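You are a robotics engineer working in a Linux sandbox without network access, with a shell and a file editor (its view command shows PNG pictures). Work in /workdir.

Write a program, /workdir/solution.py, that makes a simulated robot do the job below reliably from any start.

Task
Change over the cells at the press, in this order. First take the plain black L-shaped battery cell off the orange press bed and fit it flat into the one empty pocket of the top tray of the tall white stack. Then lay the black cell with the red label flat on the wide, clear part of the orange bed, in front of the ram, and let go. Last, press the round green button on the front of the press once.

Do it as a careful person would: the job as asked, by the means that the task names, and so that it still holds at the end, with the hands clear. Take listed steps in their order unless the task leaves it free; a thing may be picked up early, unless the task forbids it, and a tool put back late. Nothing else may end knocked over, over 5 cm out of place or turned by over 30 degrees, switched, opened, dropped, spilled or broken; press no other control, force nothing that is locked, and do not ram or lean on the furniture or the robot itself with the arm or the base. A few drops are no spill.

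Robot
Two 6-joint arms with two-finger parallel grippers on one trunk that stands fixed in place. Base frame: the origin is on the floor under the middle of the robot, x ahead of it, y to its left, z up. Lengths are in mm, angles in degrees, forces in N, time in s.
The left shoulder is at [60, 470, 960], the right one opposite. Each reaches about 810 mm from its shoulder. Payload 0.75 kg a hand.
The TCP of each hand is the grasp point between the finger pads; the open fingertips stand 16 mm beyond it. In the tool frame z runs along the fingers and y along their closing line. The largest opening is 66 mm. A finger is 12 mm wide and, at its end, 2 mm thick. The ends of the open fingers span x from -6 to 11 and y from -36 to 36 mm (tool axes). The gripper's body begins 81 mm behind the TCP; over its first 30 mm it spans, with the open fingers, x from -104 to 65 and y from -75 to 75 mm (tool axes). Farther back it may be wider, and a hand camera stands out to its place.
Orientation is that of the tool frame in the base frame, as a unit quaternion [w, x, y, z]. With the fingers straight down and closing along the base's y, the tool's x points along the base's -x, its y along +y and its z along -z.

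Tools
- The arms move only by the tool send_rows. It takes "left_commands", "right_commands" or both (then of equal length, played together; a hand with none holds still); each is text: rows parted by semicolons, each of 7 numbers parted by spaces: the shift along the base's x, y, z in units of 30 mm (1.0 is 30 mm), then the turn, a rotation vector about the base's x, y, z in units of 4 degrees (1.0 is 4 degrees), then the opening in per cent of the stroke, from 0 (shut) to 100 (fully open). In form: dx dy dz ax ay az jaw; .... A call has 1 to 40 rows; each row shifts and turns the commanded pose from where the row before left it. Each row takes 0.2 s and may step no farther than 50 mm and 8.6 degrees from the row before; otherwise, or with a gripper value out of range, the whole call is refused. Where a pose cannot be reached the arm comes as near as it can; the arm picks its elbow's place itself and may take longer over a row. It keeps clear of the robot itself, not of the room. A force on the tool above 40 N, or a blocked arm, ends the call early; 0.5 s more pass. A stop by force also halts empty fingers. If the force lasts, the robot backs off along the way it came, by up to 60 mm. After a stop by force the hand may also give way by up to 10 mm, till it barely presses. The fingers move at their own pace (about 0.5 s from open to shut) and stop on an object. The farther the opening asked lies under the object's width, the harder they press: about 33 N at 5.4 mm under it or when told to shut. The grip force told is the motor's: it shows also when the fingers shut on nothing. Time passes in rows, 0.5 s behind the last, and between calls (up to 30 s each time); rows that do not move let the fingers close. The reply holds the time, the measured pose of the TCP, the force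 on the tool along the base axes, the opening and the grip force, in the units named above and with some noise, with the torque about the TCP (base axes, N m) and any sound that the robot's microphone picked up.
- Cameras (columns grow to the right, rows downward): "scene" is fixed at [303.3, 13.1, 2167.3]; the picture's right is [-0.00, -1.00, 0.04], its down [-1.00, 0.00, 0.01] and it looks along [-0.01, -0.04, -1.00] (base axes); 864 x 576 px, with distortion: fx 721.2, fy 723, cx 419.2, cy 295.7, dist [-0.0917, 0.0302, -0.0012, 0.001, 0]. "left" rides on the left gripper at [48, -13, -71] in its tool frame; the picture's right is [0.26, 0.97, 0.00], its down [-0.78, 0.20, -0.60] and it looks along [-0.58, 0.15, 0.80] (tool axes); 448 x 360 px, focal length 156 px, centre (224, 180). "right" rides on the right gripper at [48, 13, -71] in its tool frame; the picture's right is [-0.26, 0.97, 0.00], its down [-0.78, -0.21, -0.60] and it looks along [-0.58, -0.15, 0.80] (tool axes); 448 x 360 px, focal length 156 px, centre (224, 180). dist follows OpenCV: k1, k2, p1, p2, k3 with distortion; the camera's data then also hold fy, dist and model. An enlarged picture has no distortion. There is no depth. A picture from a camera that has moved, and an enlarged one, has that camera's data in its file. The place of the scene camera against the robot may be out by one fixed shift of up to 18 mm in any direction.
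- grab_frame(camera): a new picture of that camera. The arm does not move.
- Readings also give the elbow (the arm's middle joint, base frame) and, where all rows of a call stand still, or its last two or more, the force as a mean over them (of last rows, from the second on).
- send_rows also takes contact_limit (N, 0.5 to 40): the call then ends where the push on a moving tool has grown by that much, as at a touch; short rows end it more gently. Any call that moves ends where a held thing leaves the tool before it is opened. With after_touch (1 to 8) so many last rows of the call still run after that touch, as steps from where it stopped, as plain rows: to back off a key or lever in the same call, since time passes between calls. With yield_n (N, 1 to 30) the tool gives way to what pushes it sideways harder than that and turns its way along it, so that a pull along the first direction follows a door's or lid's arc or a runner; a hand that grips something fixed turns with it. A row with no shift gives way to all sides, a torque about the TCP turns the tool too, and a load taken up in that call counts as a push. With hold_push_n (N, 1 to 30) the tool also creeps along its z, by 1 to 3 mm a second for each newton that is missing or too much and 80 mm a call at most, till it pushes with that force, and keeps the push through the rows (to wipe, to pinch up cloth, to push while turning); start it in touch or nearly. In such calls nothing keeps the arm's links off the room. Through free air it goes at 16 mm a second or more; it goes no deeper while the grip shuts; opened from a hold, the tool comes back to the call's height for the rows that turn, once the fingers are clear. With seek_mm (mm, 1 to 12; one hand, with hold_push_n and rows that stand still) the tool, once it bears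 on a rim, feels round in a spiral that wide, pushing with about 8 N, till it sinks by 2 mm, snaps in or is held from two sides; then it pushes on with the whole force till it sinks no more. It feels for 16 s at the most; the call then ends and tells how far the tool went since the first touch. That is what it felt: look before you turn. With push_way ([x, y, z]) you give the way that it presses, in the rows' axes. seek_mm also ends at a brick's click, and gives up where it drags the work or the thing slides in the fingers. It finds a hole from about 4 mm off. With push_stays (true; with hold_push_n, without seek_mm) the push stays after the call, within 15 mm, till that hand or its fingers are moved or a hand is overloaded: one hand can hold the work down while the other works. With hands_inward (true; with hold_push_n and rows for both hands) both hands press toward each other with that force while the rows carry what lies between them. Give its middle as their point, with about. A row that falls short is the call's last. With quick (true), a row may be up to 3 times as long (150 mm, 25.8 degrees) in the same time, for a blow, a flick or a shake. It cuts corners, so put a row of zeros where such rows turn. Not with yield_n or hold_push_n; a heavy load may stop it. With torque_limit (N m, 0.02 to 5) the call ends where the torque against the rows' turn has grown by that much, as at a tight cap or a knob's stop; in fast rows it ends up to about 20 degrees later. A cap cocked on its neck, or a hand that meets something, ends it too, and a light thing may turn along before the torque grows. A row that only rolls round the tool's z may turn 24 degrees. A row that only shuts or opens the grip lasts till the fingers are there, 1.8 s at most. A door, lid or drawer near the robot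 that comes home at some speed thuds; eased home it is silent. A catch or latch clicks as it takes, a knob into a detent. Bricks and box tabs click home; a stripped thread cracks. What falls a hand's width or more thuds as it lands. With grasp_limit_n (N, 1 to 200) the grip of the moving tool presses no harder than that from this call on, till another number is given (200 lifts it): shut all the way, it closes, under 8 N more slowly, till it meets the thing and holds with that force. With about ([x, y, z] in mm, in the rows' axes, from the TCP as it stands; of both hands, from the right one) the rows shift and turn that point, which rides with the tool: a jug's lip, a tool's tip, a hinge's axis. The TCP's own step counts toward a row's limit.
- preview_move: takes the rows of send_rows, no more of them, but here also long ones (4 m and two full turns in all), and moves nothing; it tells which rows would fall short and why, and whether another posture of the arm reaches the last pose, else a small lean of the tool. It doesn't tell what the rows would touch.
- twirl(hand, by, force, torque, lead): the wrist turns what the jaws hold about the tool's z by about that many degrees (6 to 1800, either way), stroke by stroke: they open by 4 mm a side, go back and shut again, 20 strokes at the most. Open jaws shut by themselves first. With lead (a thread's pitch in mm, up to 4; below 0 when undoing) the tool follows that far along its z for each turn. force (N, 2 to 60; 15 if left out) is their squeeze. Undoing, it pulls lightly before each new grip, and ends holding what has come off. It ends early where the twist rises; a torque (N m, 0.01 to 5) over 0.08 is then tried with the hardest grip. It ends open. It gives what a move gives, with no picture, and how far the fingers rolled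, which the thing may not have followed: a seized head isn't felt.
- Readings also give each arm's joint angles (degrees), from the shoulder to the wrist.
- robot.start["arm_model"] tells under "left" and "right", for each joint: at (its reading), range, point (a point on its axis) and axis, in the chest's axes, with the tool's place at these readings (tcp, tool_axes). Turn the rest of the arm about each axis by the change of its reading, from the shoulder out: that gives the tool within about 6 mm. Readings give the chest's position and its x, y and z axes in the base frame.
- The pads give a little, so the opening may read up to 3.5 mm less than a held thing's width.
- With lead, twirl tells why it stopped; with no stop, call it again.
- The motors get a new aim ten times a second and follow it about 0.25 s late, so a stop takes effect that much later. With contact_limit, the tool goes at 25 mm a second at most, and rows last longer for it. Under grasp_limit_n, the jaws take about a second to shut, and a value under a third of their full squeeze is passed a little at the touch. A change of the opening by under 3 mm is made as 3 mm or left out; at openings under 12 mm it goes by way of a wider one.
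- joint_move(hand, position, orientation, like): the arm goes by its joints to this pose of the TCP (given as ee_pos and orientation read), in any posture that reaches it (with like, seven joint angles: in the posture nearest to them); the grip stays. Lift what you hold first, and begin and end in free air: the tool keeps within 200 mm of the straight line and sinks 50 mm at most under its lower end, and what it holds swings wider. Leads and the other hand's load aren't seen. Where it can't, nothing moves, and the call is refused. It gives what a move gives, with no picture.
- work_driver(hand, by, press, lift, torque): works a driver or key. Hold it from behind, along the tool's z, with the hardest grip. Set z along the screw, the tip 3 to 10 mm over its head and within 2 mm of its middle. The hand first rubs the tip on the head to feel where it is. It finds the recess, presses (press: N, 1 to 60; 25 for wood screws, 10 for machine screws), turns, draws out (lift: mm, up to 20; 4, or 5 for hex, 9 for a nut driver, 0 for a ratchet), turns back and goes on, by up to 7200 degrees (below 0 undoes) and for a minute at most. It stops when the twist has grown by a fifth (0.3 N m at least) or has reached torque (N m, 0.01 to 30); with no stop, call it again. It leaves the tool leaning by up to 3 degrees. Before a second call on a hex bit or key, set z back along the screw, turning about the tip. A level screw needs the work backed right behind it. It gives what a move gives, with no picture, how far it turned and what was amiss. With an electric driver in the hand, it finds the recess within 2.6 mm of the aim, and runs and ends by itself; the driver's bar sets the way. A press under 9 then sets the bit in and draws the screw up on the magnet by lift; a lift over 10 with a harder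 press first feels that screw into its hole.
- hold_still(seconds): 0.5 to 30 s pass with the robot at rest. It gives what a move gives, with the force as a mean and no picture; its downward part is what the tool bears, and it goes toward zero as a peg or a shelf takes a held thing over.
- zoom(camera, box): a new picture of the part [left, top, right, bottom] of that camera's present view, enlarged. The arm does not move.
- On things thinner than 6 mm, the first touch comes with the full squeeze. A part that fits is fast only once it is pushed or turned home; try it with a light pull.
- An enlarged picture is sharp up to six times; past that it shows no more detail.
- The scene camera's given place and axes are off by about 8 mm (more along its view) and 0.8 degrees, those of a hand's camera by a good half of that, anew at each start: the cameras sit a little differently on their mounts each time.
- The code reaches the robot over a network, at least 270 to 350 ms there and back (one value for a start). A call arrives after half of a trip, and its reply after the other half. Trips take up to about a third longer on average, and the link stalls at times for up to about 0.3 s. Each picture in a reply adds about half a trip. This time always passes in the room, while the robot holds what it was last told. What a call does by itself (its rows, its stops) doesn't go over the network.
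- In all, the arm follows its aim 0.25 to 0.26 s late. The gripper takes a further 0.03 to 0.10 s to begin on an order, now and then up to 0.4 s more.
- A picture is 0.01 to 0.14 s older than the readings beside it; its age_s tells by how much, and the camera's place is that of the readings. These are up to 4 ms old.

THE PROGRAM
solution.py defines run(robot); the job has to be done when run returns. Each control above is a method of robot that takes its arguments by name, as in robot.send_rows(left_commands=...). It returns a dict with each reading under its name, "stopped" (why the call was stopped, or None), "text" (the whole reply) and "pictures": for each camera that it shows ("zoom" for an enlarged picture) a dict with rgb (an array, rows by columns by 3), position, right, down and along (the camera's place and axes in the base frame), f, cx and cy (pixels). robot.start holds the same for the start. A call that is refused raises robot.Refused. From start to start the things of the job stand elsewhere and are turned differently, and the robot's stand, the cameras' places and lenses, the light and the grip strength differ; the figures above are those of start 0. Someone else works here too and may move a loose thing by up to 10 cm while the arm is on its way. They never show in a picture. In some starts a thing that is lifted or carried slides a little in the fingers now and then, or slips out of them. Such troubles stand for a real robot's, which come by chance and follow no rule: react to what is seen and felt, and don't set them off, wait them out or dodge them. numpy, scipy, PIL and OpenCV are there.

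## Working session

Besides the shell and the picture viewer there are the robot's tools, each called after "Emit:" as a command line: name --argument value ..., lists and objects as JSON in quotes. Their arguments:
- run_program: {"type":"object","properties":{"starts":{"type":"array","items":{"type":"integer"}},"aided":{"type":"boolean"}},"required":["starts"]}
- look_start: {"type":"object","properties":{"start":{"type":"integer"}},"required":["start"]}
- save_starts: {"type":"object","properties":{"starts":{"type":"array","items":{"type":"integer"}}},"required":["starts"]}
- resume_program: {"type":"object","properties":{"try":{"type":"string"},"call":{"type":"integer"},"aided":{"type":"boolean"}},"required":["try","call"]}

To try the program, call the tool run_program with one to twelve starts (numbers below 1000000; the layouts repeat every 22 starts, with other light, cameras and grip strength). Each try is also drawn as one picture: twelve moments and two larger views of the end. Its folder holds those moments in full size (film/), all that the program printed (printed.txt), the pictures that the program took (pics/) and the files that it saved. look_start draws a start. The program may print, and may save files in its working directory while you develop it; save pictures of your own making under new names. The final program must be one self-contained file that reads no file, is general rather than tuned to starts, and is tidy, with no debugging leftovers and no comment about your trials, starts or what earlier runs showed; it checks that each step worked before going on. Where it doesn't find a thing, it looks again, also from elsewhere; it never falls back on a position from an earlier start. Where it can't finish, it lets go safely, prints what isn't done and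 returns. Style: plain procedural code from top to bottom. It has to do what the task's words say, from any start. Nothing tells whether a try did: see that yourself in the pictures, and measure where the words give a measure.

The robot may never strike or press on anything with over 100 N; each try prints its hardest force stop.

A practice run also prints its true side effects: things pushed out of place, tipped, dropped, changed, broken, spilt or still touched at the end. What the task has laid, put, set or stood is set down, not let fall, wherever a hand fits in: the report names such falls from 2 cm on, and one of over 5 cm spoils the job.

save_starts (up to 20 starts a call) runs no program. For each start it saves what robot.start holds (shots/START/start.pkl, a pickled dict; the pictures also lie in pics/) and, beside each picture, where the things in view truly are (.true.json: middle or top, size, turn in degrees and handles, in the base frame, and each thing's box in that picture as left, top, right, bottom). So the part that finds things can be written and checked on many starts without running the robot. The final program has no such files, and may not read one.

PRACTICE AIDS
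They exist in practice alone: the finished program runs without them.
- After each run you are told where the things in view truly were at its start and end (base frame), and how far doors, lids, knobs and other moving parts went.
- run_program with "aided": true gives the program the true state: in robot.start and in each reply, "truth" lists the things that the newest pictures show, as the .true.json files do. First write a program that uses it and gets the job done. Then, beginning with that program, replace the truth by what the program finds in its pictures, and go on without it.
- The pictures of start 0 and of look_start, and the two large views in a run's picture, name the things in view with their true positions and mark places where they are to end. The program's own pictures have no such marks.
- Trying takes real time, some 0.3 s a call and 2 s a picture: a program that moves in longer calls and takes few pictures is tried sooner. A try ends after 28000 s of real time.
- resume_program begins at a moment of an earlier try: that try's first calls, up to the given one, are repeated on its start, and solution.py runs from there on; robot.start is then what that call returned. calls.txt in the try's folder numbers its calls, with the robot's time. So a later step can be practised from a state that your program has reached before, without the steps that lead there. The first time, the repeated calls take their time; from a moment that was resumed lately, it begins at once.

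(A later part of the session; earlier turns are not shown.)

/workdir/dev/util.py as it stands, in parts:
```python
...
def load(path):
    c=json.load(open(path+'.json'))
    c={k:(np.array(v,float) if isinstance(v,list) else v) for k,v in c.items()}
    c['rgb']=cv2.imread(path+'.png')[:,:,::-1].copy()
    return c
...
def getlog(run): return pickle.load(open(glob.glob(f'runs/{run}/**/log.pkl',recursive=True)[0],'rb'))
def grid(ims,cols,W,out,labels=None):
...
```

```bash
cd /workdir; ls -la . src dev runs v | head -120; cat src/10_head.py
```

```text
.:
total 56
drwxr-xr-x  9 agent agent  4096 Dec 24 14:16 .
drwxr-xr-x 22 root  root   4096 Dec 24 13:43 ..
drwxr-xr-x  2 agent agent  4096 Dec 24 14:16 dev
drwxr-xr-x  2 agent agent  4096 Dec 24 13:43 pics
drwxr-xr-x  8 agent agent  4096 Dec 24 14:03 runs
drwxr-xr-x 26 agent agent  4096 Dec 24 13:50 shots
-rw-r--r--  1 agent agent 19963 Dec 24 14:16 solution.py
drwxr-xr-x  2 agent agent  4096 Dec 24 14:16 src
drwxr-xr-x  3 agent agent  4096 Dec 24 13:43 start0
drwxr-xr-x  2 agent agent  4096 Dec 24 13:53 v

dev:
total 552
drwxr-xr-x 2 agent agent   4096 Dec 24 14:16 .
drwxr-xr-x 9 agent agent   4096 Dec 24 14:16 ..
-rw-r--r-- 1 agent agent 466608 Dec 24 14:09 R.npy
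-rw-r--r-- 1 agent agent   2509 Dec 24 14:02 base.py
-rw-r--r-- 1 agent agent    271 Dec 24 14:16 build.py
-rw-r--r-- 1 agent agent  19963 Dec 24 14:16 core.py
-rw-r--r-- 1 agent agent    656 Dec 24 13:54 grid.py
-rw-r--r-- 1 agent agent    380 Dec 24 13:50 mont.py
-rw-r--r-- 1 agent agent    256 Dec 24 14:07 mountL.npy
-rw-r--r-- 1 agent agent    232 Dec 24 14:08 sh.npy
-rw-r--r-- 1 agent agent    656 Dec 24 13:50 summ.py
-rw-r--r-- 1 agent agent    183 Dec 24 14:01 t1.py
-rw-r--r-- 1 agent agent   1273 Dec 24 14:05 t2.py
-rw-r--r-- 1 agent agent    480 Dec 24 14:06 t3.py
-rw-r--r-- 1 agent agent   2615 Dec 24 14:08 t4.py
-rw-r--r-- 1 agent agent   1988 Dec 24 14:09 t5.py
-rw-r--r-- 1 agent agent    891 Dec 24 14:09 t6.py
-rw-r--r-- 1 agent agent   2484 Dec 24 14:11 t7.py
-rw-r--r-- 1 agent agent   1358 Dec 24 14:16 t8.py
-rw-r--r-- 1 agent agent   2175 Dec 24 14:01 util.py
-rw-r--r-- 1 agent agent   2374 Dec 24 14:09 vis0.py

runs:
total 32
drwxr-xr-x 8 agent agent 4096 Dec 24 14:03 .
drwxr-xr-x 9 agent agent 4096 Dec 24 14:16 ..
drwxr-xr-x 4 agent agent 4096 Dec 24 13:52 003_start1
drwxr-xr-x 4 agent agent 4096 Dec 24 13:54 004_start1
drwxr-xr-x 4 agent agent 4096 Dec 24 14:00 005_start2
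drwxr-xr-x 4 agent agent 4096 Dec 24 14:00 005_start7
drwxr-xr-x 4 agent agent 4096 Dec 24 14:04 006_start0
drwxr-xr-x 4 agent agent 4096 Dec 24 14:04 006_start3

src:
total 36
drwxr-xr-x 2 agent agent 4096 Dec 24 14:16 .
drwxr-xr-x 9 agent agent 4096 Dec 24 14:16 ..
-rw-r--r-- 1 agent agent 4419 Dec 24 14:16 10_head.py
-rw-r--r-- 1 agent agent 5899 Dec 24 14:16 20_arm.py
-rw-r--r-- 1 agent agent 9647 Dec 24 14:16 30_vis.py

v:
total 18924
drwxr-xr-x 2 agent agent    4096 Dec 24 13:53 .
drwxr-xr-x 9 agent agent    4096 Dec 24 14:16 ..
-rw-r--r-- 1 agent agent 1685501 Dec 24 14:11 a.png
-rw-r--r-- 1 agent agent 4417697 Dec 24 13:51 m0.png
-rw-r--r-- 1 agent agent 4529909 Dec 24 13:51 m1.png
-rw-r--r-- 1 agent agent 4341403 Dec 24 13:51 m2.png
-rw-r--r-- 1 agent agent 4389513 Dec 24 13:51 m3.png
"""Cell changeover at the press.

The left hand moves the plain cell from the press bed into the empty tray pocket, the right
hand lays the red-label cell on the bed and then presses the green button once.

The scene camera finds the things roughly. The arms' readings are some degrees off, so each
hand then measures its own place by fitting known outlines in its camera's pictures.
Poses are 4 x 4 matrices; lengths are in mm and angles in degrees.
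"""
import cv2
import numpy as np
from numpy.linalg import inv, norm
from scipy.optimize import least_squares
from scipy.spatial.transform import Rotation

# Heights of the surfaces that a cell can lie on.
LEVEL = {"bed": 875.0, "tray": 860.0, "bench": 760.0}

# A cell, seen from above in its own frame: x along the long arm, the tabs toward +y.
CELL = np.array([[-49, -30.5], [49, -30.5], [49, 28.5], [11, 28.5], [11, 4.5], [-49, 4.5]])
CELL_THICK = 4.0
CELL_WEIGHT_POINT = np.array([7.0, -7.0, 0.0])
GRIP_POINT = np.array([0.0, -13.0, 0.0])
GRIP_WIDTH = 35.0
LABEL = np.array([[-30, -19], [-6, -19], [-6, -7], [-30, -7]])

# The tray's pockets, in the frame of a cell that lies in the first one.
POCKETS = np.array([[x, y, 0.0] for x in (0, 124) for y in (0, 99, 198)])
POCKET_STEP = 3.0

# The press, in a frame on the middle of its bed's top, x toward the ram.
BED = np.array([[-68, -117], [68, -117], [68, 117], [-68, 117]])
BED_THICK = 10.0
CLEAR_SPOT = np.array([0.0, 48.0, 0.0])
BUTTON = np.array([-61.0, -60.0, -39.0])
PRESS_BOXES = [([74, -123, -115], [170, 123, 131]), ([96, -30, 131], [170, 60, 190]),
               ([-46, -57, 0], [68, -19, 15]), ([-77, -130, -115], [74, 130, -12])]

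# The hand, in its tool frame. Finger points are for the +y finger with the jaws shut.
STROKE = 66.0
TIP = np.array([3.0, 0.0, 16.0])
TIP_HALF_WIDTH = 4.9
FINGER_EDGES = [([8.2, 2.8, 14.5], [12.3, 11.8, -6], [1, 1, 0], 14),
                ([5.9, 0, 16], [0.1, 0, 16], [0, -1, 1], 8),
                ([-2.6, 0.15, 14], [-12.7, 2.95, -14], [-1, -1, 0], 14)]
FINGER_HULL = np.array([[7.9, 0, 16], [7.9, 2.1, 16], [-1.9, 0, 16], [-1.9, 2.1, 16], [16, 0, -27],
                        [18, 34, -32], [-18, 0, -27], [-18, 30, -27], [22, 36, -62], [22, 0, -62],
                        [-24, 0, -62], [-24, 36, -62]])
HAND_BOXES = [([-24, -75, -100], [24, 75, -81]), ([-104, -23, -128], [-60, 23, -83]),
              ([38, -27, -95], [66, 27, -68]), ([-22, -69, -81], [22, 69, -30]),
              ([-35, -35, -200], [35, 35, -100])]
HAND_POINTS = np.array([[x, y, z] for a, b in HAND_BOXES for x in np.linspace(a[0], b[0], 3)
                        for y in np.linspace(a[1], b[1], 7) for z in np.linspace(a[2], b[2], 3)])

# The arm: which of the seven readings are joints, how far each joint's command has to lead
# it before it moves, and the least bend of the elbow at which the arm still steers well.
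JOINTS = [0, 1, 3, 4, 5, 6]
FRICTION_LEAD = np.array([0.17, 1.05, 0.42, 0.1, 0.18, 0.1])
LEAST_ELBOW = 36.0


# ---------------------------------------------------------------- poses

def pose(shift=(0, 0, 0), turn=(0, 0, 0)):
    """The pose with this position and this rotation vector."""
    result = np.eye(4)
    result[:3, :3] = Rotation.from_rotvec(turn, degrees=True).as_matrix()
    result[:3, 3] = shift
    return result


def apply(frame, points):
    return np.asarray(points, float) @ frame[:3, :3].T + frame[:3, 3]


def difference(start, end):
    """The shift and the rotation vector, in base axes, that lead from one pose to another."""
    turn = Rotation.from_matrix(end[:3, :3] @ start[:3, :3].T).as_rotvec(degrees=True)
    return np.concatenate([end[:3, 3] - start[:3, 3], turn])


def displaced(frame, change):
    """The pose shifted and turned about its own origin, in base axes."""
    result = pose(frame[:3, 3] + change[:3], change[3:])
    result[:3, :3] = result[:3, :3] @ frame[:3, :3]
    return result


def raised(frame, height):
    return pose([0, 0, height]) @ frame


def heading(frame):
    return np.degrees(np.arctan2(frame[1, 0], frame[0, 0]))


def slant(frame):
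    return np.degrees(np.arccos(min(1.0, abs(frame[2, 2]))))


def hand_pose(tip, yaw, lean=0.0):
    """Fingers down with their tips at a point. At yaw 0 the camera is on the robot's side;
    a positive lean tips the hand about its closing line toward the camera's side."""
    return pose(tip, [0, 0, yaw]) @ pose(turn=[0, 180 - lean, 0]) @ pose(-TIP)
```

```bash
cd /workdir; cat src/20_arm.py; cat src/30_vis.py
```

```text
# ---------------------------------------------------------------- arms

def make_arm(robot, hand):
    """All that is known of one arm. 'error' leads from its read pose to its true one."""
    start = robot.start
    model = start["arm_model"][hand]
    chest = np.eye(4)
    chest[:3, :3] = np.transpose(start["chest axes"])
    chest[:3, 3] = start["chest position"]
    axes = np.array(model["axis"])[JOINTS] @ chest[:3, :3].T
    arm = {"robot": robot, "hand": hand, "reply": start, "side": 1 if hand == "left" else -1,
           "axes": axes / norm(axes, axis=1, keepdims=True),
           "pivots": apply(chest, np.array(model["point"])[JOINTS]),
           "zero": np.array(model["at"])[JOINTS], "range": np.array(model["range"])[JOINTS],
           "lead": np.zeros(6), "error": np.zeros(6), "opening": STROKE, "calibrated": False}
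    arm["home"] = read_pose(arm)
    arm["told_mount"] = inv(arm["home"]) @ camera_pose(start["pictures"][hand])
    arm["mount"] = arm["told_mount"]
    return arm


def reading(arm, name):
    return np.array(arm["reply"][f"{arm['hand']}_{name}"], float)


def read_pose(arm):
    result = pose(reading(arm, "ee_pos"))
    result[:3, :3] = Rotation.from_quat(np.roll(reading(arm, "orientation"), -1)).as_matrix()
    return result


def true_pose(arm):
    return displaced(read_pose(arm), arm["error"])


def forward(arm, angles):
    """The tool's pose at these joint angles, and its change per degree of each joint."""
    turns = Rotation.from_rotvec(arm["axes"] * (angles - arm["zero"])[:, None], degrees=True)
    frame, axes, pivots = np.eye(4), [], []
    for axis, pivot, turn in zip(arm["axes"], arm["pivots"], turns.as_matrix()):
        axes.append(frame[:3, :3] @ axis)
        pivots.append(apply(frame, pivot))
        joint = np.eye(4)
        joint[:3, :3], joint[:3, 3] = turn, pivot - turn @ pivot
        frame = frame @ joint
    frame = frame @ arm["home"]
    sweep = np.radians(np.cross(axes, frame[:3, 3] - pivots))
    return frame, np.hstack([sweep, axes]).T


def solve(arm, goal, angles):
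    """Joint angles, near the given ones, that bring the read pose as near the goal as can be."""
    low, high = arm["range"].T + [[3], [-3]]
    low[2], low[5], high[5] = LEAST_ELBOW - 10, -np.inf, np.inf
    for _ in range(30):
        frame, rates = forward(arm, angles)
        change = np.linalg.lstsq(rates, difference(frame, goal), rcond=1e-4)[0]
        last, angles = angles, np.clip(angles + change / max(1, abs(change).max() / 30), low, high)
        if abs(angles - last).max() < 1e-3:
            break
    return angles


def joints(arm):
    return solve(arm, read_pose(arm), reading(arm, "joint angles")[JOINTS])


def posture(arm, goal):
    """The joint angles for a true pose, elbow up and with the wrist's roll within a half turn."""
    goal = displaced(goal, -arm["error"])
    way = goal[:3, 3] - arm["pivots"][0]
    waist = -arm["side"] * np.degrees(np.arctan2(way[1], way[0]))
    roll = (waist + arm["side"] * heading(goal)) % 360 - 180
    angles = solve(arm, goal, np.array([waist, 20, 80, 0, 80, roll]))
    angles[5] = (angles[5] + 180) % 360 - 180
    return angles


def send(arm, steps, **options):
    """Play steps (shift and rotation vector); returns why the robot stopped, or None."""
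    rows = []
    for change in steps:
        count = int(max(norm(change[:3]) / 48, norm(change[3:]) / 8.4)) + 1
        numbers = [*change[:3] / count / 30, *change[3:] / count / 4, 100 * arm["opening"] / STROKE]
        rows += [" ".join(f"{number:.4f}" for number in numbers)] * count
    for first in range(0, len(rows), 40):
        options[arm["hand"] + "_commands"] = ";".join(rows[first:first + 40])
        arm["reply"] = arm["robot"].send_rows(**options)
        if arm["reply"]["stopped"]:
            return arm["reply"]["stopped"]
    return None


def move(arm, *goals, pace=25.0):
    """Go through true poses along straight lines, leading each joint by its friction."""
    angles = first = joints(arm)
    lead = arm["lead"]
    here, aim, steps = read_pose(arm), forward(arm, angles + lead)[0], []
    for goal in goals:
        end = displaced(goal, -arm["error"])
        twist = inv(here) @ end
        roll = np.degrees(np.arctan2(twist[1, 0] - twist[0, 1], twist[0, 0] + twist[1, 1]))
        roll_sense = np.sign(arm["axes"][5] @ arm["home"][:3, 2])
        wanted = roll_sense * (posture(arm, goal)[5] - angles[5])
        roll += 360 * round((wanted - roll) / 360)
        change = difference(here, end @ pose(turn=[0, 0, -roll]))
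        count = int(max(norm(change[:3]) / pace, (norm(change[3:]) + abs(roll)) / 7)) + 1
        for part in np.arange(1, count + 1) / count:
            point = displaced(here, part * change) @ pose(turn=[0, 0, part * roll])
            last, angles = angles, solve(arm, point, angles)
            lead = np.clip(lead + 20 * (angles - last), -FRICTION_LEAD, FRICTION_LEAD)
            last_aim, aim = aim, forward(arm, angles + lead)[0]
            steps.append(difference(last_aim, aim))
        here = end
    stopped = send(arm, steps + [np.zeros(6)])
    reached = joints(arm)
    stuck = np.clip(lead + angles - reached, -FRICTION_LEAD, FRICTION_LEAD)
    arm["lead"] = np.where(abs(reached - first) > 0.3, lead, stuck)
    return stopped


def set_opening(arm, opening):
    """Move the fingers alone and return the opening that they come to."""
    arm["opening"] = opening
    send(arm, [np.zeros(6)] * 3)
    return reading(arm, "grip_width")


def holding(arm):
    return arm["opening"] < GRIP_WIDTH and abs(reading(arm, "grip_width") - GRIP_WIDTH + 1.5) < 5


def park(arm):
    """Lift the hand and take it out to its side, clear of the work and of the scene camera's view."""
    here = true_pose(arm)
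    rest = hand_pose([330, 540 * arm["side"], 1060], 0)
    if norm(here[:3, 3] - rest[:3, 3]) > 40:
        move(arm, rest, pace=35)


# ---------------------------------------------------------------- pictures

def camera_pose(picture):
    result = pose(picture["position"])
    axes = np.transpose([picture["right"], picture["down"], picture["along"]])
    result[:3, :3] = Rotation.from_matrix(axes).as_matrix()
    return result


def pixels(picture, points):
    """Where points, given in the camera's frame, show in the picture."""
    middle = np.array([picture["cx"], picture["cy"]]) - 0.5
    return points[..., :2] / np.maximum(points[..., 2:], 1.0) * picture["f"] + middle


def sample(image, places, outside=None):
    places = np.clip(places, -1e4, 1e4).astype(np.float32)
    border = cv2.BORDER_REPLICATE if outside is None else cv2.BORDER_CONSTANT
    return cv2.remap(image, places[..., 0], places[..., 1], cv2.INTER_LINEAR,
                     borderMode=border, borderValue=outside or 0)


def take(robot, camera, points=None):
    """A picture without distortion, enlarged round points given in the camera's frame."""
    whole = robot.start["pictures"][camera]
    size = np.array(whole["rgb"].shape[1::-1])
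    corner, span = np.zeros(2), size
    if points is not None:
        places = np.clip(pixels(whole, points), 0, size)
        low, high = places.min(0), places.max(0)
        span = size * np.clip(((high - low) / size).max(), 0.2, 1)
        corner = np.clip((low + high - span) / 2, 0, size - span)
    box = [int(round(edge)) for edge in (*corner, *(corner + span))]
    picture = dict(robot.zoom(camera=camera, box=box)["pictures"]["zoom"])
    picture["eye"] = camera_pose(picture)
    picture["clear"] = np.ones(picture["rgb"].shape[:2], np.float32)
    return picture


def surroundings(frame, reach):
    """Points that enclose a place and the given reach round it."""
    return apply(frame, [[x, y, 0] for x in (-reach, reach) for y in (-reach, reach)])


def look_down(robot, points=None):
    """A picture of the scene camera, enlarged round points of the room."""
    eye = camera_pose(robot.start["pictures"]["scene"])
    return take(robot, "scene", None if points is None else apply(inv(eye), points))


def look(arm, points=None):
    """A picture of the hand's camera, enlarged round points of the room, the fingers masked."""
    eye = true_pose(arm) @ arm["mount"]
    picture = take(arm["robot"], arm["hand"], None if points is None else apply(inv(eye), points))
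    picture["read"] = picture["eye"] @ inv(arm["told_mount"])
    picture["eye"] = displaced(picture["read"], arm["error"]) @ arm["mount"]
    for side in (-1, 1):
        finger = (FINGER_HULL + [0, reading(arm, "grip_width") / 2, 0]) * [1, side, 1]
        corners = pixels(picture, apply(inv(arm["mount"]), finger))
        cv2.fillConvexPoly(picture["clear"], cv2.convexHull(corners.clip(-2e4, 2e4).astype(np.int32)), 0)
    margin = int(picture["f"] * (0.02 if arm["calibrated"] else 0.08)) + 1
    picture["clear"] = cv2.erode(picture["clear"], np.ones((2 * margin + 1,) * 2, np.uint8))
    return picture


def contrast(picture, ground):
    """An image in which that ground is bright and a black cell on it is dark."""
    red, green, blue = cv2.split(picture["rgb"].astype(np.float32))
    if ground == "bed":
        return red - blue
    if ground == "bench":
        return 3 * np.maximum(green - (red + blue) / 2, -12)
    return (red + green + blue) / 3


def ground_map(picture, ground):
    """+1 where the picture shows that ground's colour, -1 where it shows something else."""
    red, green, blue = cv2.split(cv2.GaussianBlur(picture["rgb"].astype(np.float32), (0, 0), 1))
    if ground == "bed":
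        share = ((red - blue) / (red + 20) - 0.28) / 0.08
    elif ground == "bench":
        share = ((green - np.maximum(red, blue)) / (green + 10) - 0.03) / 0.05
    else:
        white = np.minimum(np.minimum(red, green), blue)
        share = (white / np.percentile(white, 97) - 0.52) / 0.08
    return np.clip(share, -1, 1)


def search(picture, ground, shape, place, reach, yaws, sign=1):
    """Match a flat shape against its ground, in the plane of 'place' and within reach of it.
    Returns the best pose, its score (1 for a whole, perfect match) and the top view that was
    searched, with the scores at the best yaw."""
    grain = 2.0 if reach < 200 else 3.0
    half = int((norm(shape, axis=1).max() + 12) / grain)
    cells = int(reach / grain)
    line = np.arange(-cells - half, cells + half + 1) * grain
    x, y = np.meshgrid(line, line)
    places = pixels(picture, apply(inv(picture["eye"]) @ place, np.dstack([x, y, 0 * x])))
    view = sample(sign * ground_map(picture, ground) * picture["clear"], places, outside=0.0)
    best = None
    for yaw in yaws:
        corners = apply(pose(turn=[0, 0, yaw]), np.c_[shape, 0 * shape[:, 0]])[:, :2] / grain + half
        inner = np.zeros((2 * half + 1,) * 2, np.uint8)
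        cv2.fillPoly(inner, [np.round(corners * 16).astype(np.int32)], 1, shift=4)
        ring = (cv2.distanceTransform(1 - inner, cv2.DIST_L2, 3) * grain <= 10) & (inner == 0)
        pattern = (ring / ring.sum() - inner / inner.sum()).astype(np.float32) / 2
        scores = cv2.matchTemplate(view, pattern, cv2.TM_CCORR)
        if best is None or scores.max() > best[0].max():
            best = scores, yaw
    scores, yaw = best
    row, column = np.unravel_index(scores.argmax(), scores.shape)
    found = place @ pose([(column - cells) * grain, (row - cells) * grain, 0], [0, 0, yaw])
    return found, float(scores.max())


def outline(shape, low, high, offsets=((0, 0, 0),), gap=2.5):
    """Edge points of slabs: their lower and upper rim, the way along them and the way outward."""
    points, ways = [], []
    for start, end in zip(shape, np.roll(shape, -1, axis=0)):
        length = norm(end - start)
        for along in np.arange(3.5, length - 3, gap):
            points.append([*(start + (end - start) * along / length), 0])
            ways.append([*(end - start) / length, 0])
    points = np.vstack([np.add(points, offset) for offset in offsets])
    ways = np.tile(ways, (len(offsets), 1))
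    return points + [0, 0, low], points + [0, 0, high], ways, np.cross(ways, [0, 0, 1])


def cell_edges(offsets=((0, 0, 0),)):
    return outline(CELL, 0.6, 3.2, offsets)


def finger_edges(opening):
    points, ways, outward = [], [], []
    for mirror in ([1, -1, 1], [1, 1, 1]):
        for start, end, out, count in FINGER_EDGES:
            points += list((np.linspace(start, end, count) + [0, opening / 2, 0]) * mirror)
            ways += [np.subtract(end, start) * mirror / norm(np.subtract(end, start))] * count
            outward += [np.multiply(out, mirror)] * count
    return np.array(points), np.array(points), np.array(ways), np.array(outward)


def find_steps(image, places, normals, reach):
    """The strongest rise of the image along each normal: how far off it lies, and its height."""
    offsets = np.arange(-reach - 1.5, reach + 1.6, 0.5)
    lines = places[:, None] + offsets[:, None] * normals[:, None]
    sideways = (normals[:, ::-1] * [1, -1])[:, None]
    profile = np.mean([sample(image, lines + k * sideways) for k in (-2, -1, 0, 1, 2)], axis=0)
    rise = profile[:, 4:] - profile[:, :-4]
    peak = rise[:, 1:-1].argmax(axis=1) + 1
    before, top, after = (rise[np.arange(len(rise)), peak + k] for k in (-1, 0, 1))
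    fine = np.clip((before - after) / np.minimum(before - 2 * top + after, -1e-6), -2, 2) / 4
    return offsets[2:-2][peak] + fine, top * (top >= np.maximum(before, after))


def fit(picture, image, edges, guess, doubt, reach=6.0):
    """Refine a thing's pose so that its edges lie on rises of the image. 'doubt' tells how far
    the guess may be off along and about the thing's axes. Returns the pose, the share of the
    visible edge points that agree with it, and their number."""
    low, high, ways, outward = edges
    start = inv(picture["eye"]) @ guess
    change = np.zeros(6)
    for width in reach * np.array([1, 0.7, 0.45, 0.3, 0.15, 0, 0]):
        frame = start @ pose(change[:3], change[3:])
        facing = np.sum((inv(frame)[:3, 3] - high) * outward, axis=1) > 0
        points = np.where(facing[:, None], low, high)
        places = pixels(picture, apply(frame, points))
        seen = (sample(picture["clear"], places[None], outside=0.0)[0] > 0.99)
        seen &= apply(frame, points)[:, 2] > 20
        if seen.sum() < 15:
            return guess, 0.0, 0
        points, places = points[seen], places[seen]
        normals = (pixels(picture, apply(frame, points + ways[seen])) - places)[:, ::-1] * [1, -1]
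        away = pixels(picture, apply(frame, points + outward[seen])) - places
        normals *= (np.sign(np.sum(normals * away, axis=1)) / norm(normals, axis=1))[:, None]
        scale = picture["f"] / np.median(apply(frame, points)[:, 2])
        span = max(2.5, width * scale)
        offsets, heights = find_steps(image, places, normals, round(span))
        strong = heights > max(8, 0.25 * np.percentile(heights, 70))
        found = places + offsets[:, None] * normals
        noise = max(0.35, 0.15 * scale, (span - 2.5) / 4)

        def misses(trial):
            moved = pixels(picture, apply(start @ pose(trial[:3], trial[3:]), points))
            return np.sum((moved - found) * normals, axis=1)

        def cost(trial):
            gaps = misses(trial)[strong] / noise
            return np.concatenate([np.sign(gaps) * np.sqrt(np.log1p(gaps ** 2)) / 2, trial / doubt])

        change = least_squares(cost, change, x_scale=doubt, max_nfev=15).x
    agree = strong & (abs(misses(change)) < max(1.0, 0.5 * scale))
    return guess @ pose(change[:3], change[3:]), agree.mean(), int(agree.sum())
```

```bash
cd /workdir; cat dev/build.py dev/util.py; cat dev/t8.py; cat dev/t5.py
```

```text
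import glob,sys
src=''.join(open(f).read() for f in sorted(glob.glob('/workdir/src/*.py')))
src=src.rstrip('\n')+'\n'
open('/workdir/dev/core.py','w').write(src)
extra=''.join('\n\n'+open(f).read() for f in sys.argv[1:])
open('/workdir/solution.py','w').write(src+extra)
import cv2,json,numpy as np
from scipy.spatial.transform import Rotation as Rot
def load(path):
    c=json.load(open(path+'.json'))
    c={k:(np.array(v,float) if isinstance(v,list) else v) for k,v in c.items()}
    c['rgb']=cv2.imread(path+'.png')[:,:,::-1].copy()
    return c
def proj(c,P):
    d=np.asarray(P,float)-c['position']
    x,y,z=d@c['right'],d@c['down'],d@c['along']
    x=x/z;y=y/z
    if 'dist' in c:
        k1,k2,p1,p2,k3=c['dist']; r=x*x+y*y; g=1+k1*r+k2*r*r+k3*r**3
        x,y=x*g+2*p1*x*y+p2*(r+2*x*x),y*g+p1*(r+2*y*y)+2*p2*x*y
    return np.stack([c['cx']+c['f']*x,c['cy']+c.get('fy',c['f'])*y],-1)
def rect(c,ctr,yaw,hx,hy,s,grid=10):
    # image right = local x, up = local y
    u=np.arange(-hx,hx,1/s);v=np.arange(hy,-hy,-1/s)
    U,V=np.meshgrid(u,v);a=np.radians(yaw)
    P=np.stack([ctr[0]+U*np.cos(a)-V*np.sin(a),ctr[1]+U*np.sin(a)+V*np.cos(a),0*U+ctr[2]],-1)
    m=(proj(c,P)-.5).astype(np.float32)
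    im=cv2.remap(c['rgb'][:,:,::-1],m[...,0],m[...,1],cv2.INTER_CUBIC)
    return im
def ticks(im,hx,hy,s,grid=10):
    im=im.copy()
    for x in range(-int(hx//grid)*grid,int(hx)+1,grid):
        px=int((x+hx)*s); cv2.putText(im,str(x),(px-8,12),0,.35,(0,0,255),1)
        for y in range(-int(hy//grid)*grid,int(hy)+1,grid):
            py=int((hy-y)*s); cv2.circle(im,(px,py),1,(0,0,255),-1)
    for y in range(-int(hy//grid)*grid,int(hy)+1,grid):
        cv2.putText(im,str(y),(0,int((hy-y)*s)+4),0,.35,(0,0,255),1)
    return im
import pickle,glob
def getlog(run): return pickle.load(open(glob.glob(f'runs/{run}/**/log.pkl',recursive=True)[0],'rb'))
def grid(ims,cols,W,out,labels=None):
    o=[]
    for k,im in enumerate(ims):
        s=W/im.shape[1]
        im=cv2.resize(np.ascontiguousarray(im[:,:,::-1]),(W,int(im.shape[0]*s)),interpolation=cv2.INTER_AREA if s<1 else cv2.INTER_CUBIC)
        cv2.putText(im,str(labels[k] if labels else k),(3,14),0,.5,(0,255,255),1); o.append(im)
    H=max(i.shape[0] for i in o)
    o=[cv2.copyMakeBorder(i,0,H-i.shape[0],0,0,cv2.BORDER_CONSTANT) for i in o]
    while len(o)%cols:o.append(np.zeros_like(o[0]))
    cv2.imwrite(out,np.vstack([np.hstack(o[k:k+cols]) for k in range(0,len(o),cols)]))
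from util import *
from core import *
import time
np.set_printoptions(precision=1,suppress=True,linewidth=200)
def truth(i):
    t=json.load(open(f'shots/{i}/pics/000_scene.true.json'))['things'];T={}
    for a in t:T.setdefault(a['name'],a)
    return T
class FakeRobot:
    def __init__(s,i): s.start=pickle.load(open(f'shots/{i}/start.pkl','rb'))
def clearance(tool,press):
    P=apply(inv(press)@tool,HAND_POINTS);best=1e9
    for a,b in PRESS_BOXES:
        d=np.maximum(a-P,P-b);best=min(best,(norm(np.maximum(d,0),axis=1)+np.minimum(d.max(1),0)).min())
    return best
if __name__=='__main__':
  for i in range(22):
    R=FakeRobot(i);arm=make_arm(R,'left');T=truth(i)
    c=T['battery cell'];cell=pose([*c['centre'][:2],875],[0,0,c['yaw']]);press=pose(np.array(T['orange press bed']['top'])-[0,48,0])
    out=[]
    for flip in(0,180):
        s=''
        for lean in(-15,-8,0,8,15,22,28):
            b=None
            for off in(0,-10,10):
                g=cell@hand_pose(GRIP_POINT+[0,off,0],flip,lean)
                q=posture(arm,raised(g,15));cl=min(clearance(g,press),20)
                sc=min(cl-8,(q[2]-40),0)-abs(off)*.01
                if b is None or sc>b[0]:b=(sc,off,cl,q)
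            s+=' %3d:%s'%(lean,'o%+3d c%3d e%3d'%(b[1],b[2],b[3][2]) if b[0]>-4 and abs(b[3][5])<170 else '      -       ')
        print(i,c['yaw'],flip,s)
from util import *
from vis0 import *
from scipy.optimize import least_squares
np.set_printoptions(precision=2,suppress=True,linewidth=200)
X0,N0,I0=outline(CELL)
offs=[(0,99),(0,-99),(-124,99),(-124,0),(-124,-99)]
X=np.vstack([X0+[*o,0] for o in offs]);N=np.tile(N0,(5,1));I=np.tile(I0,5);K=np.repeat(np.arange(5),len(X0))
def fit(c,T,mask,reaches=(14,10,6,4,3,2)):
    im=c['rgb'].astype(np.float32).mean(2)
    for reach in reaches:
        eye=inv(T)[:3,3]
        tan=np.sum((eye-X)*N,1)/(eye[2]-4)
        Xs=X+[0,0,3]
        u,n,k=normals(c,T,Xs,N)
        d,g=find_edges(im,u,n,reach)
        e=u+d[:,None]*n
        ok=(u>4).all(1)&(u<[443,355]).all(1)&(sample(mask,u[None])[0]==0)&(g>35)&(apply(T,Xs)[:,2]>20)
        use=ok&((tan<.25)|(reach>5))&(I!=2)
        f=lambda x: np.sum((pix(c,apply(T@step(x),Xs[use]))-e[use])*n[use],1)
        r=least_squares(f,np.zeros(6),loss='cauchy',f_scale=max(.3,reach/4));T=T@step(r.x)
    u,n,k=normals(c,T,Xs,N);d,g=find_edges(im,u,n,5)
    return T,r.fun,(ok&(g>35),tan,d/k,u)
if __name__=='__main__':
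  R=[]
  for run,y in(('006_start0',201),('006_start3',251),('005_start7',201),('005_start2',251)):
    W=yawed(-88.7,(429,y,860));E=np.eye(4);print(run)
    for l in getlog(run):
        if l['tag']!='tray' or l['cam']!='left':continue
        c=l['pic'];Tc=campose(c);Tt=toolpose(l['r'],'left');Tm=inv(Tt)@Tc
        mask=hull_mask(c,Tm,l['r']['left_grip_width'],9)
        best=None
        for dx in ((0,0),(10,0),(-10,0),(0,10),(0,-10)):
            T,res,dg=fit(c,inv(Tc)@pose(p=(*dx,0))@W,mask)
            sc=(np.abs(res)<.5).sum()
            if best is None or sc>best[0]:best=(sc,T,res,dg)
        sc,T,res,dg=best
        Ttrue=W@inv(T)@inv(Tm)
        print(sc,len(res),np.median(np.abs(res)).round(2),Tt[:3,3],'dp',Ttrue[:3,3]-Tt[:3,3],'dr',Rot.from_matrix(Ttrue[:3,:3]@Tt[:3,:3].T).as_rotvec(degrees=True))
        ok,tan,d,u=dg;R.append(np.c_[I,tan,d,X[:,:2]-np.array(offs)[K]][ok])
  np.save('dev/R.npy',np.vstack(R))
```

View /workdir/start0/pics/000_scene.png

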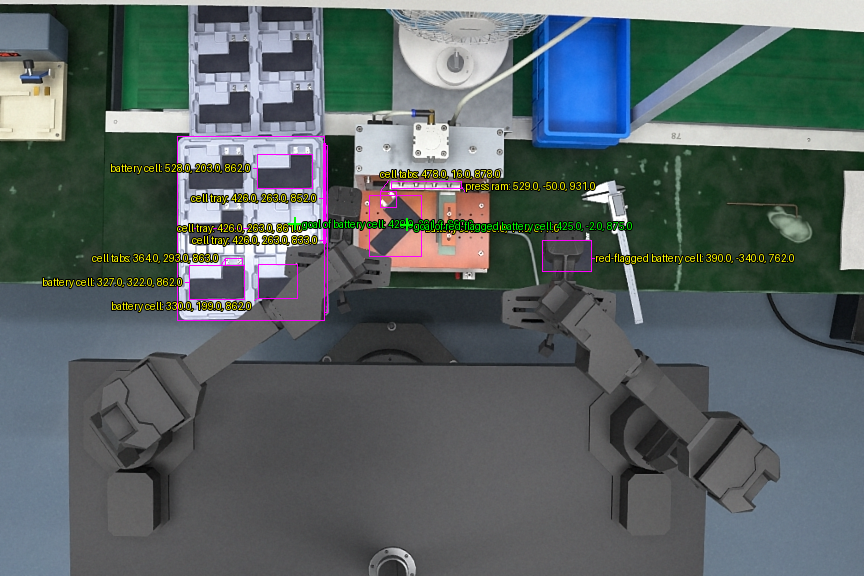

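```bash
cd /workdir; python3 - <<'E'
import json
t=json.load(open('shots/0/pics/000_scene.true.json'))
print(t.keys())
for a in t['things']: print(a)
E
ls runs/005_start7 runs/005_start7/pics | head -60; nproc; free -g
```

```text
dict_keys(['time_s', 'things'])
{'name': 'battery cell', 'centre': [430.0, 11.0, 877.0], 'size': [98.0, 61.0, 4.0], 'yaw': -44.0, 'tilt': 0, 'foot_top_z': [875.0, 879.0], 'box': [369, 195, 421, 256]}
{'name': 'top tray middle right pocket', 'top': [429.0, 201.0, 860.0], 'size': [104.0, 68.0], 'yaw': -89.0}
{'name': 'red-flagged battery cell', 'centre': [390.0, -340.0, 762.0], 'size': [98.0, 61.0, 4.0], 'yaw': -90.0, 'tilt': 0, 'foot_top_z': [760.0, 764.0], 'box': [542, 240, 591, 271]}
{'name': 'orange press bed', 'top': [425.0, -2.0, 875.0], 'size': [132.0, 128.0], 'yaw': -90.0}
{'name': 'green press button', 'centre': [368.0, -110.0, 836.0], 'handles': [[364.0, -110.0, 836.0]], 'moves': 'slides', 'axis': [1.0, 0.0, 0.0], 'now': -0.0, 'shut_open': [0.0, 3.0]}
{'name': 'cell tabs', 'centre': [368.0, 169.0, 863.0], 'moves': 'turns', 'axis': [0.03, -1.0, 0.0], 'pivot': [360.0, 200.0, 861.0], 'now': 12.7, 'shut_open': [0.0, 20.0]}
{'name': 'battery cell', 'centre': [330.0, 199.0, 862.0], 'size': [98.0, 61.0, 4.0], 'yaw': -89.0, 'tilt': 0, 'foot_top_z': [860.0, 864.0], 'box': [258, 264, 297, 298]}
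{'name': 'cell tabs', 'centre': [478.0, 16.0, 878.0], 'moves': 'turns', 'axis': [0.72, -0.7, 0.0], 'pivot': [451.0, 33.0, 876.0], 'now': 18.0, 'shut_open': [0.0, 20.0], 'box': [380, 191, 396, 207]}
{'name': 'press ram', 'centre': [529.0, -50.0, 931.0], 'moves': 'slides', 'axis': [0.0, 0.0, -1.0], 'now': 0.0, 'shut_open': [0.0, 10.0], 'box': [391, 181, 461, 188]}
{'name': 'cell tray', 'centre': [426.0, 263.0, 861.0], 'size': [264.0, 330.0, 12.0], 'yaw': -89.0, 'tilt': 0, 'foot_top_z': [855.0, 867.0], 'box': [177, 136, 324, 320]}
{'name': 'cell tabs', 'centre': [364.0, 293.0, 863.0], 'moves': 'turns', 'axis': [0.03, -1.0, 0.0], 'pivot': [357.0, 323.0, 861.0], 'now': 17.4, 'shut_open': [0.0, 20.0], 'box': [225, 258, 242, 265]}
{'name': 'cell tray', 'centre': [426.0, 263.0, 852.0], 'size': [264.0, 330.0, 12.0], 'yaw': -89.0, 'tilt': 0, 'foot_top_z': [845.0, 858.0], 'box': [323, 143, 325, 243]}
{'name': 'battery cell', 'centre': [528.0, 203.0, 862.0], 'size': [98.0, 61.0, 4.0], 'yaw': -89.0, 'tilt': 0, 'foot_top_z': [860.0, 864.0], 'box': [257, 154, 312, 188]}
{'name': 'cell tray', 'centre': [426.0, 263.0, 842.0], 'size': [264.0, 330.0, 12.0], 'yaw': -89.0, 'tilt': 0, 'foot_top_z': [836.0, 848.0]}
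{'name': 'cell tray', 'centre': [426.0, 263.0, 833.0], 'size': [264.0, 330.0, 12.0], 'yaw': -89.0, 'tilt': 0, 'foot_top_z': [826.0, 839.0], 'box': [324, 145, 327, 312]}
{'name': 'battery cell', 'centre': [327.0, 322.0, 862.0], 'size': [98.0, 61.0, 4.0], 'yaw': -89.0, 'tilt': 0, 'foot_top_z': [860.0, 864.0], 'box': [189, 265, 244, 299]}
runs/005_start7:
calls.txt
film
film.png
log.pkl
pics
printed.txt
solution.py

runs/005_start7/pics:
000_left.json
000_left.png
000_right.json
000_right.png
000_scene.json
000_scene.png
004_zoom.json
004_zoom.png
005_zoom.json
005_zoom.png
006_zoom.json
006_zoom.png
010_zoom.json
010_zoom.png
014_zoom.json
014_zoom.png
019_zoom.json
019_zoom.png
024_zoom.json
024_zoom.png
028_zoom.json
028_zoom.png
031_zoom.json
031_zoom.png
033_zoom.json
033_zoom.png
035_zoom.json
035_zoom.png
038_zoom.json
038_zoom.png
040_zoom.json
040_zoom.png
042_zoom.json
042_zoom.png
046_zoom.json
046_zoom.png
050_zoom.json
050_zoom.png
053_zoom.json
053_zoom.png
058_zoom.json
058_zoom.png
062_zoom.json
062_zoom.png
063_zoom.json
063_zoom.png
2
               total        used        free      shared  buff/cache   available
Mem:               3           0           3           0           0           3
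Swap:              0           0           0
```

```bash
cd /workdir; python3 - <<'E'
import sys; sys.path.insert(0,'dev')
from util import *
L=getlog('005_start7')
for k,l in enumerate(L): print(k,l['tag'],l['cam'],round(l['pic']['f']),l['r'].get(l['cam']+'_ee_pos'),l['r'].get(l['cam']+'_grip_width'))
grid([L[k]['pic']['rgb'] for k in (0,1,2,4,8,15,17,18,19)],3,600,'v/a.png',(0,1,2,4,8,15,17,18,19))
E
```

```text
0 press scene 1668 None None
1 tray scene 1519 None None
2 red scene 1845 None None
3 tray left 156 [416.7, 200.6, 1060.4] 66.0
4 tray left 156 [415.9, 200.1, 1003.4] 66.0
5 tray left 156 [415.4, 201.9, 963.3] 66.0
6 tray left 156 [415.8, 200.8, 928.0] 66.0
7 tray left 156 [415.4, 200.7, 908.2] 66.0
8 fing left 313 [415.3, 201.6, 908.1] 66.0
9 fing left 313 [415.2, 202.2, 908.8] 49.9
10 fing left 313 [415.9, 202.8, 909.3] 33.0
11 fing left 313 [417.2, 201.5, 909.6] 16.9
12 fing left 313 [416.9, 201.0, 909.5] 0.0
13 tip left 876 [416.7, 200.6, 909.6] 16.1
14 tray left 156 [416.9, 198.3, 993.8] 66.0
15 tray left 156 [415.7, 232.4, 990.7] 66.0
16 tray left 156 [413.6, 233.0, 915.4] 66.0
17 bed left 156 [368.8, 9.5, 1013.9] 66.0
18 bed left 156 [354.1, -2.9, 928.1] 66.0
19 bed left 313 [354.1, -2.9, 928.1] 66.0
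```

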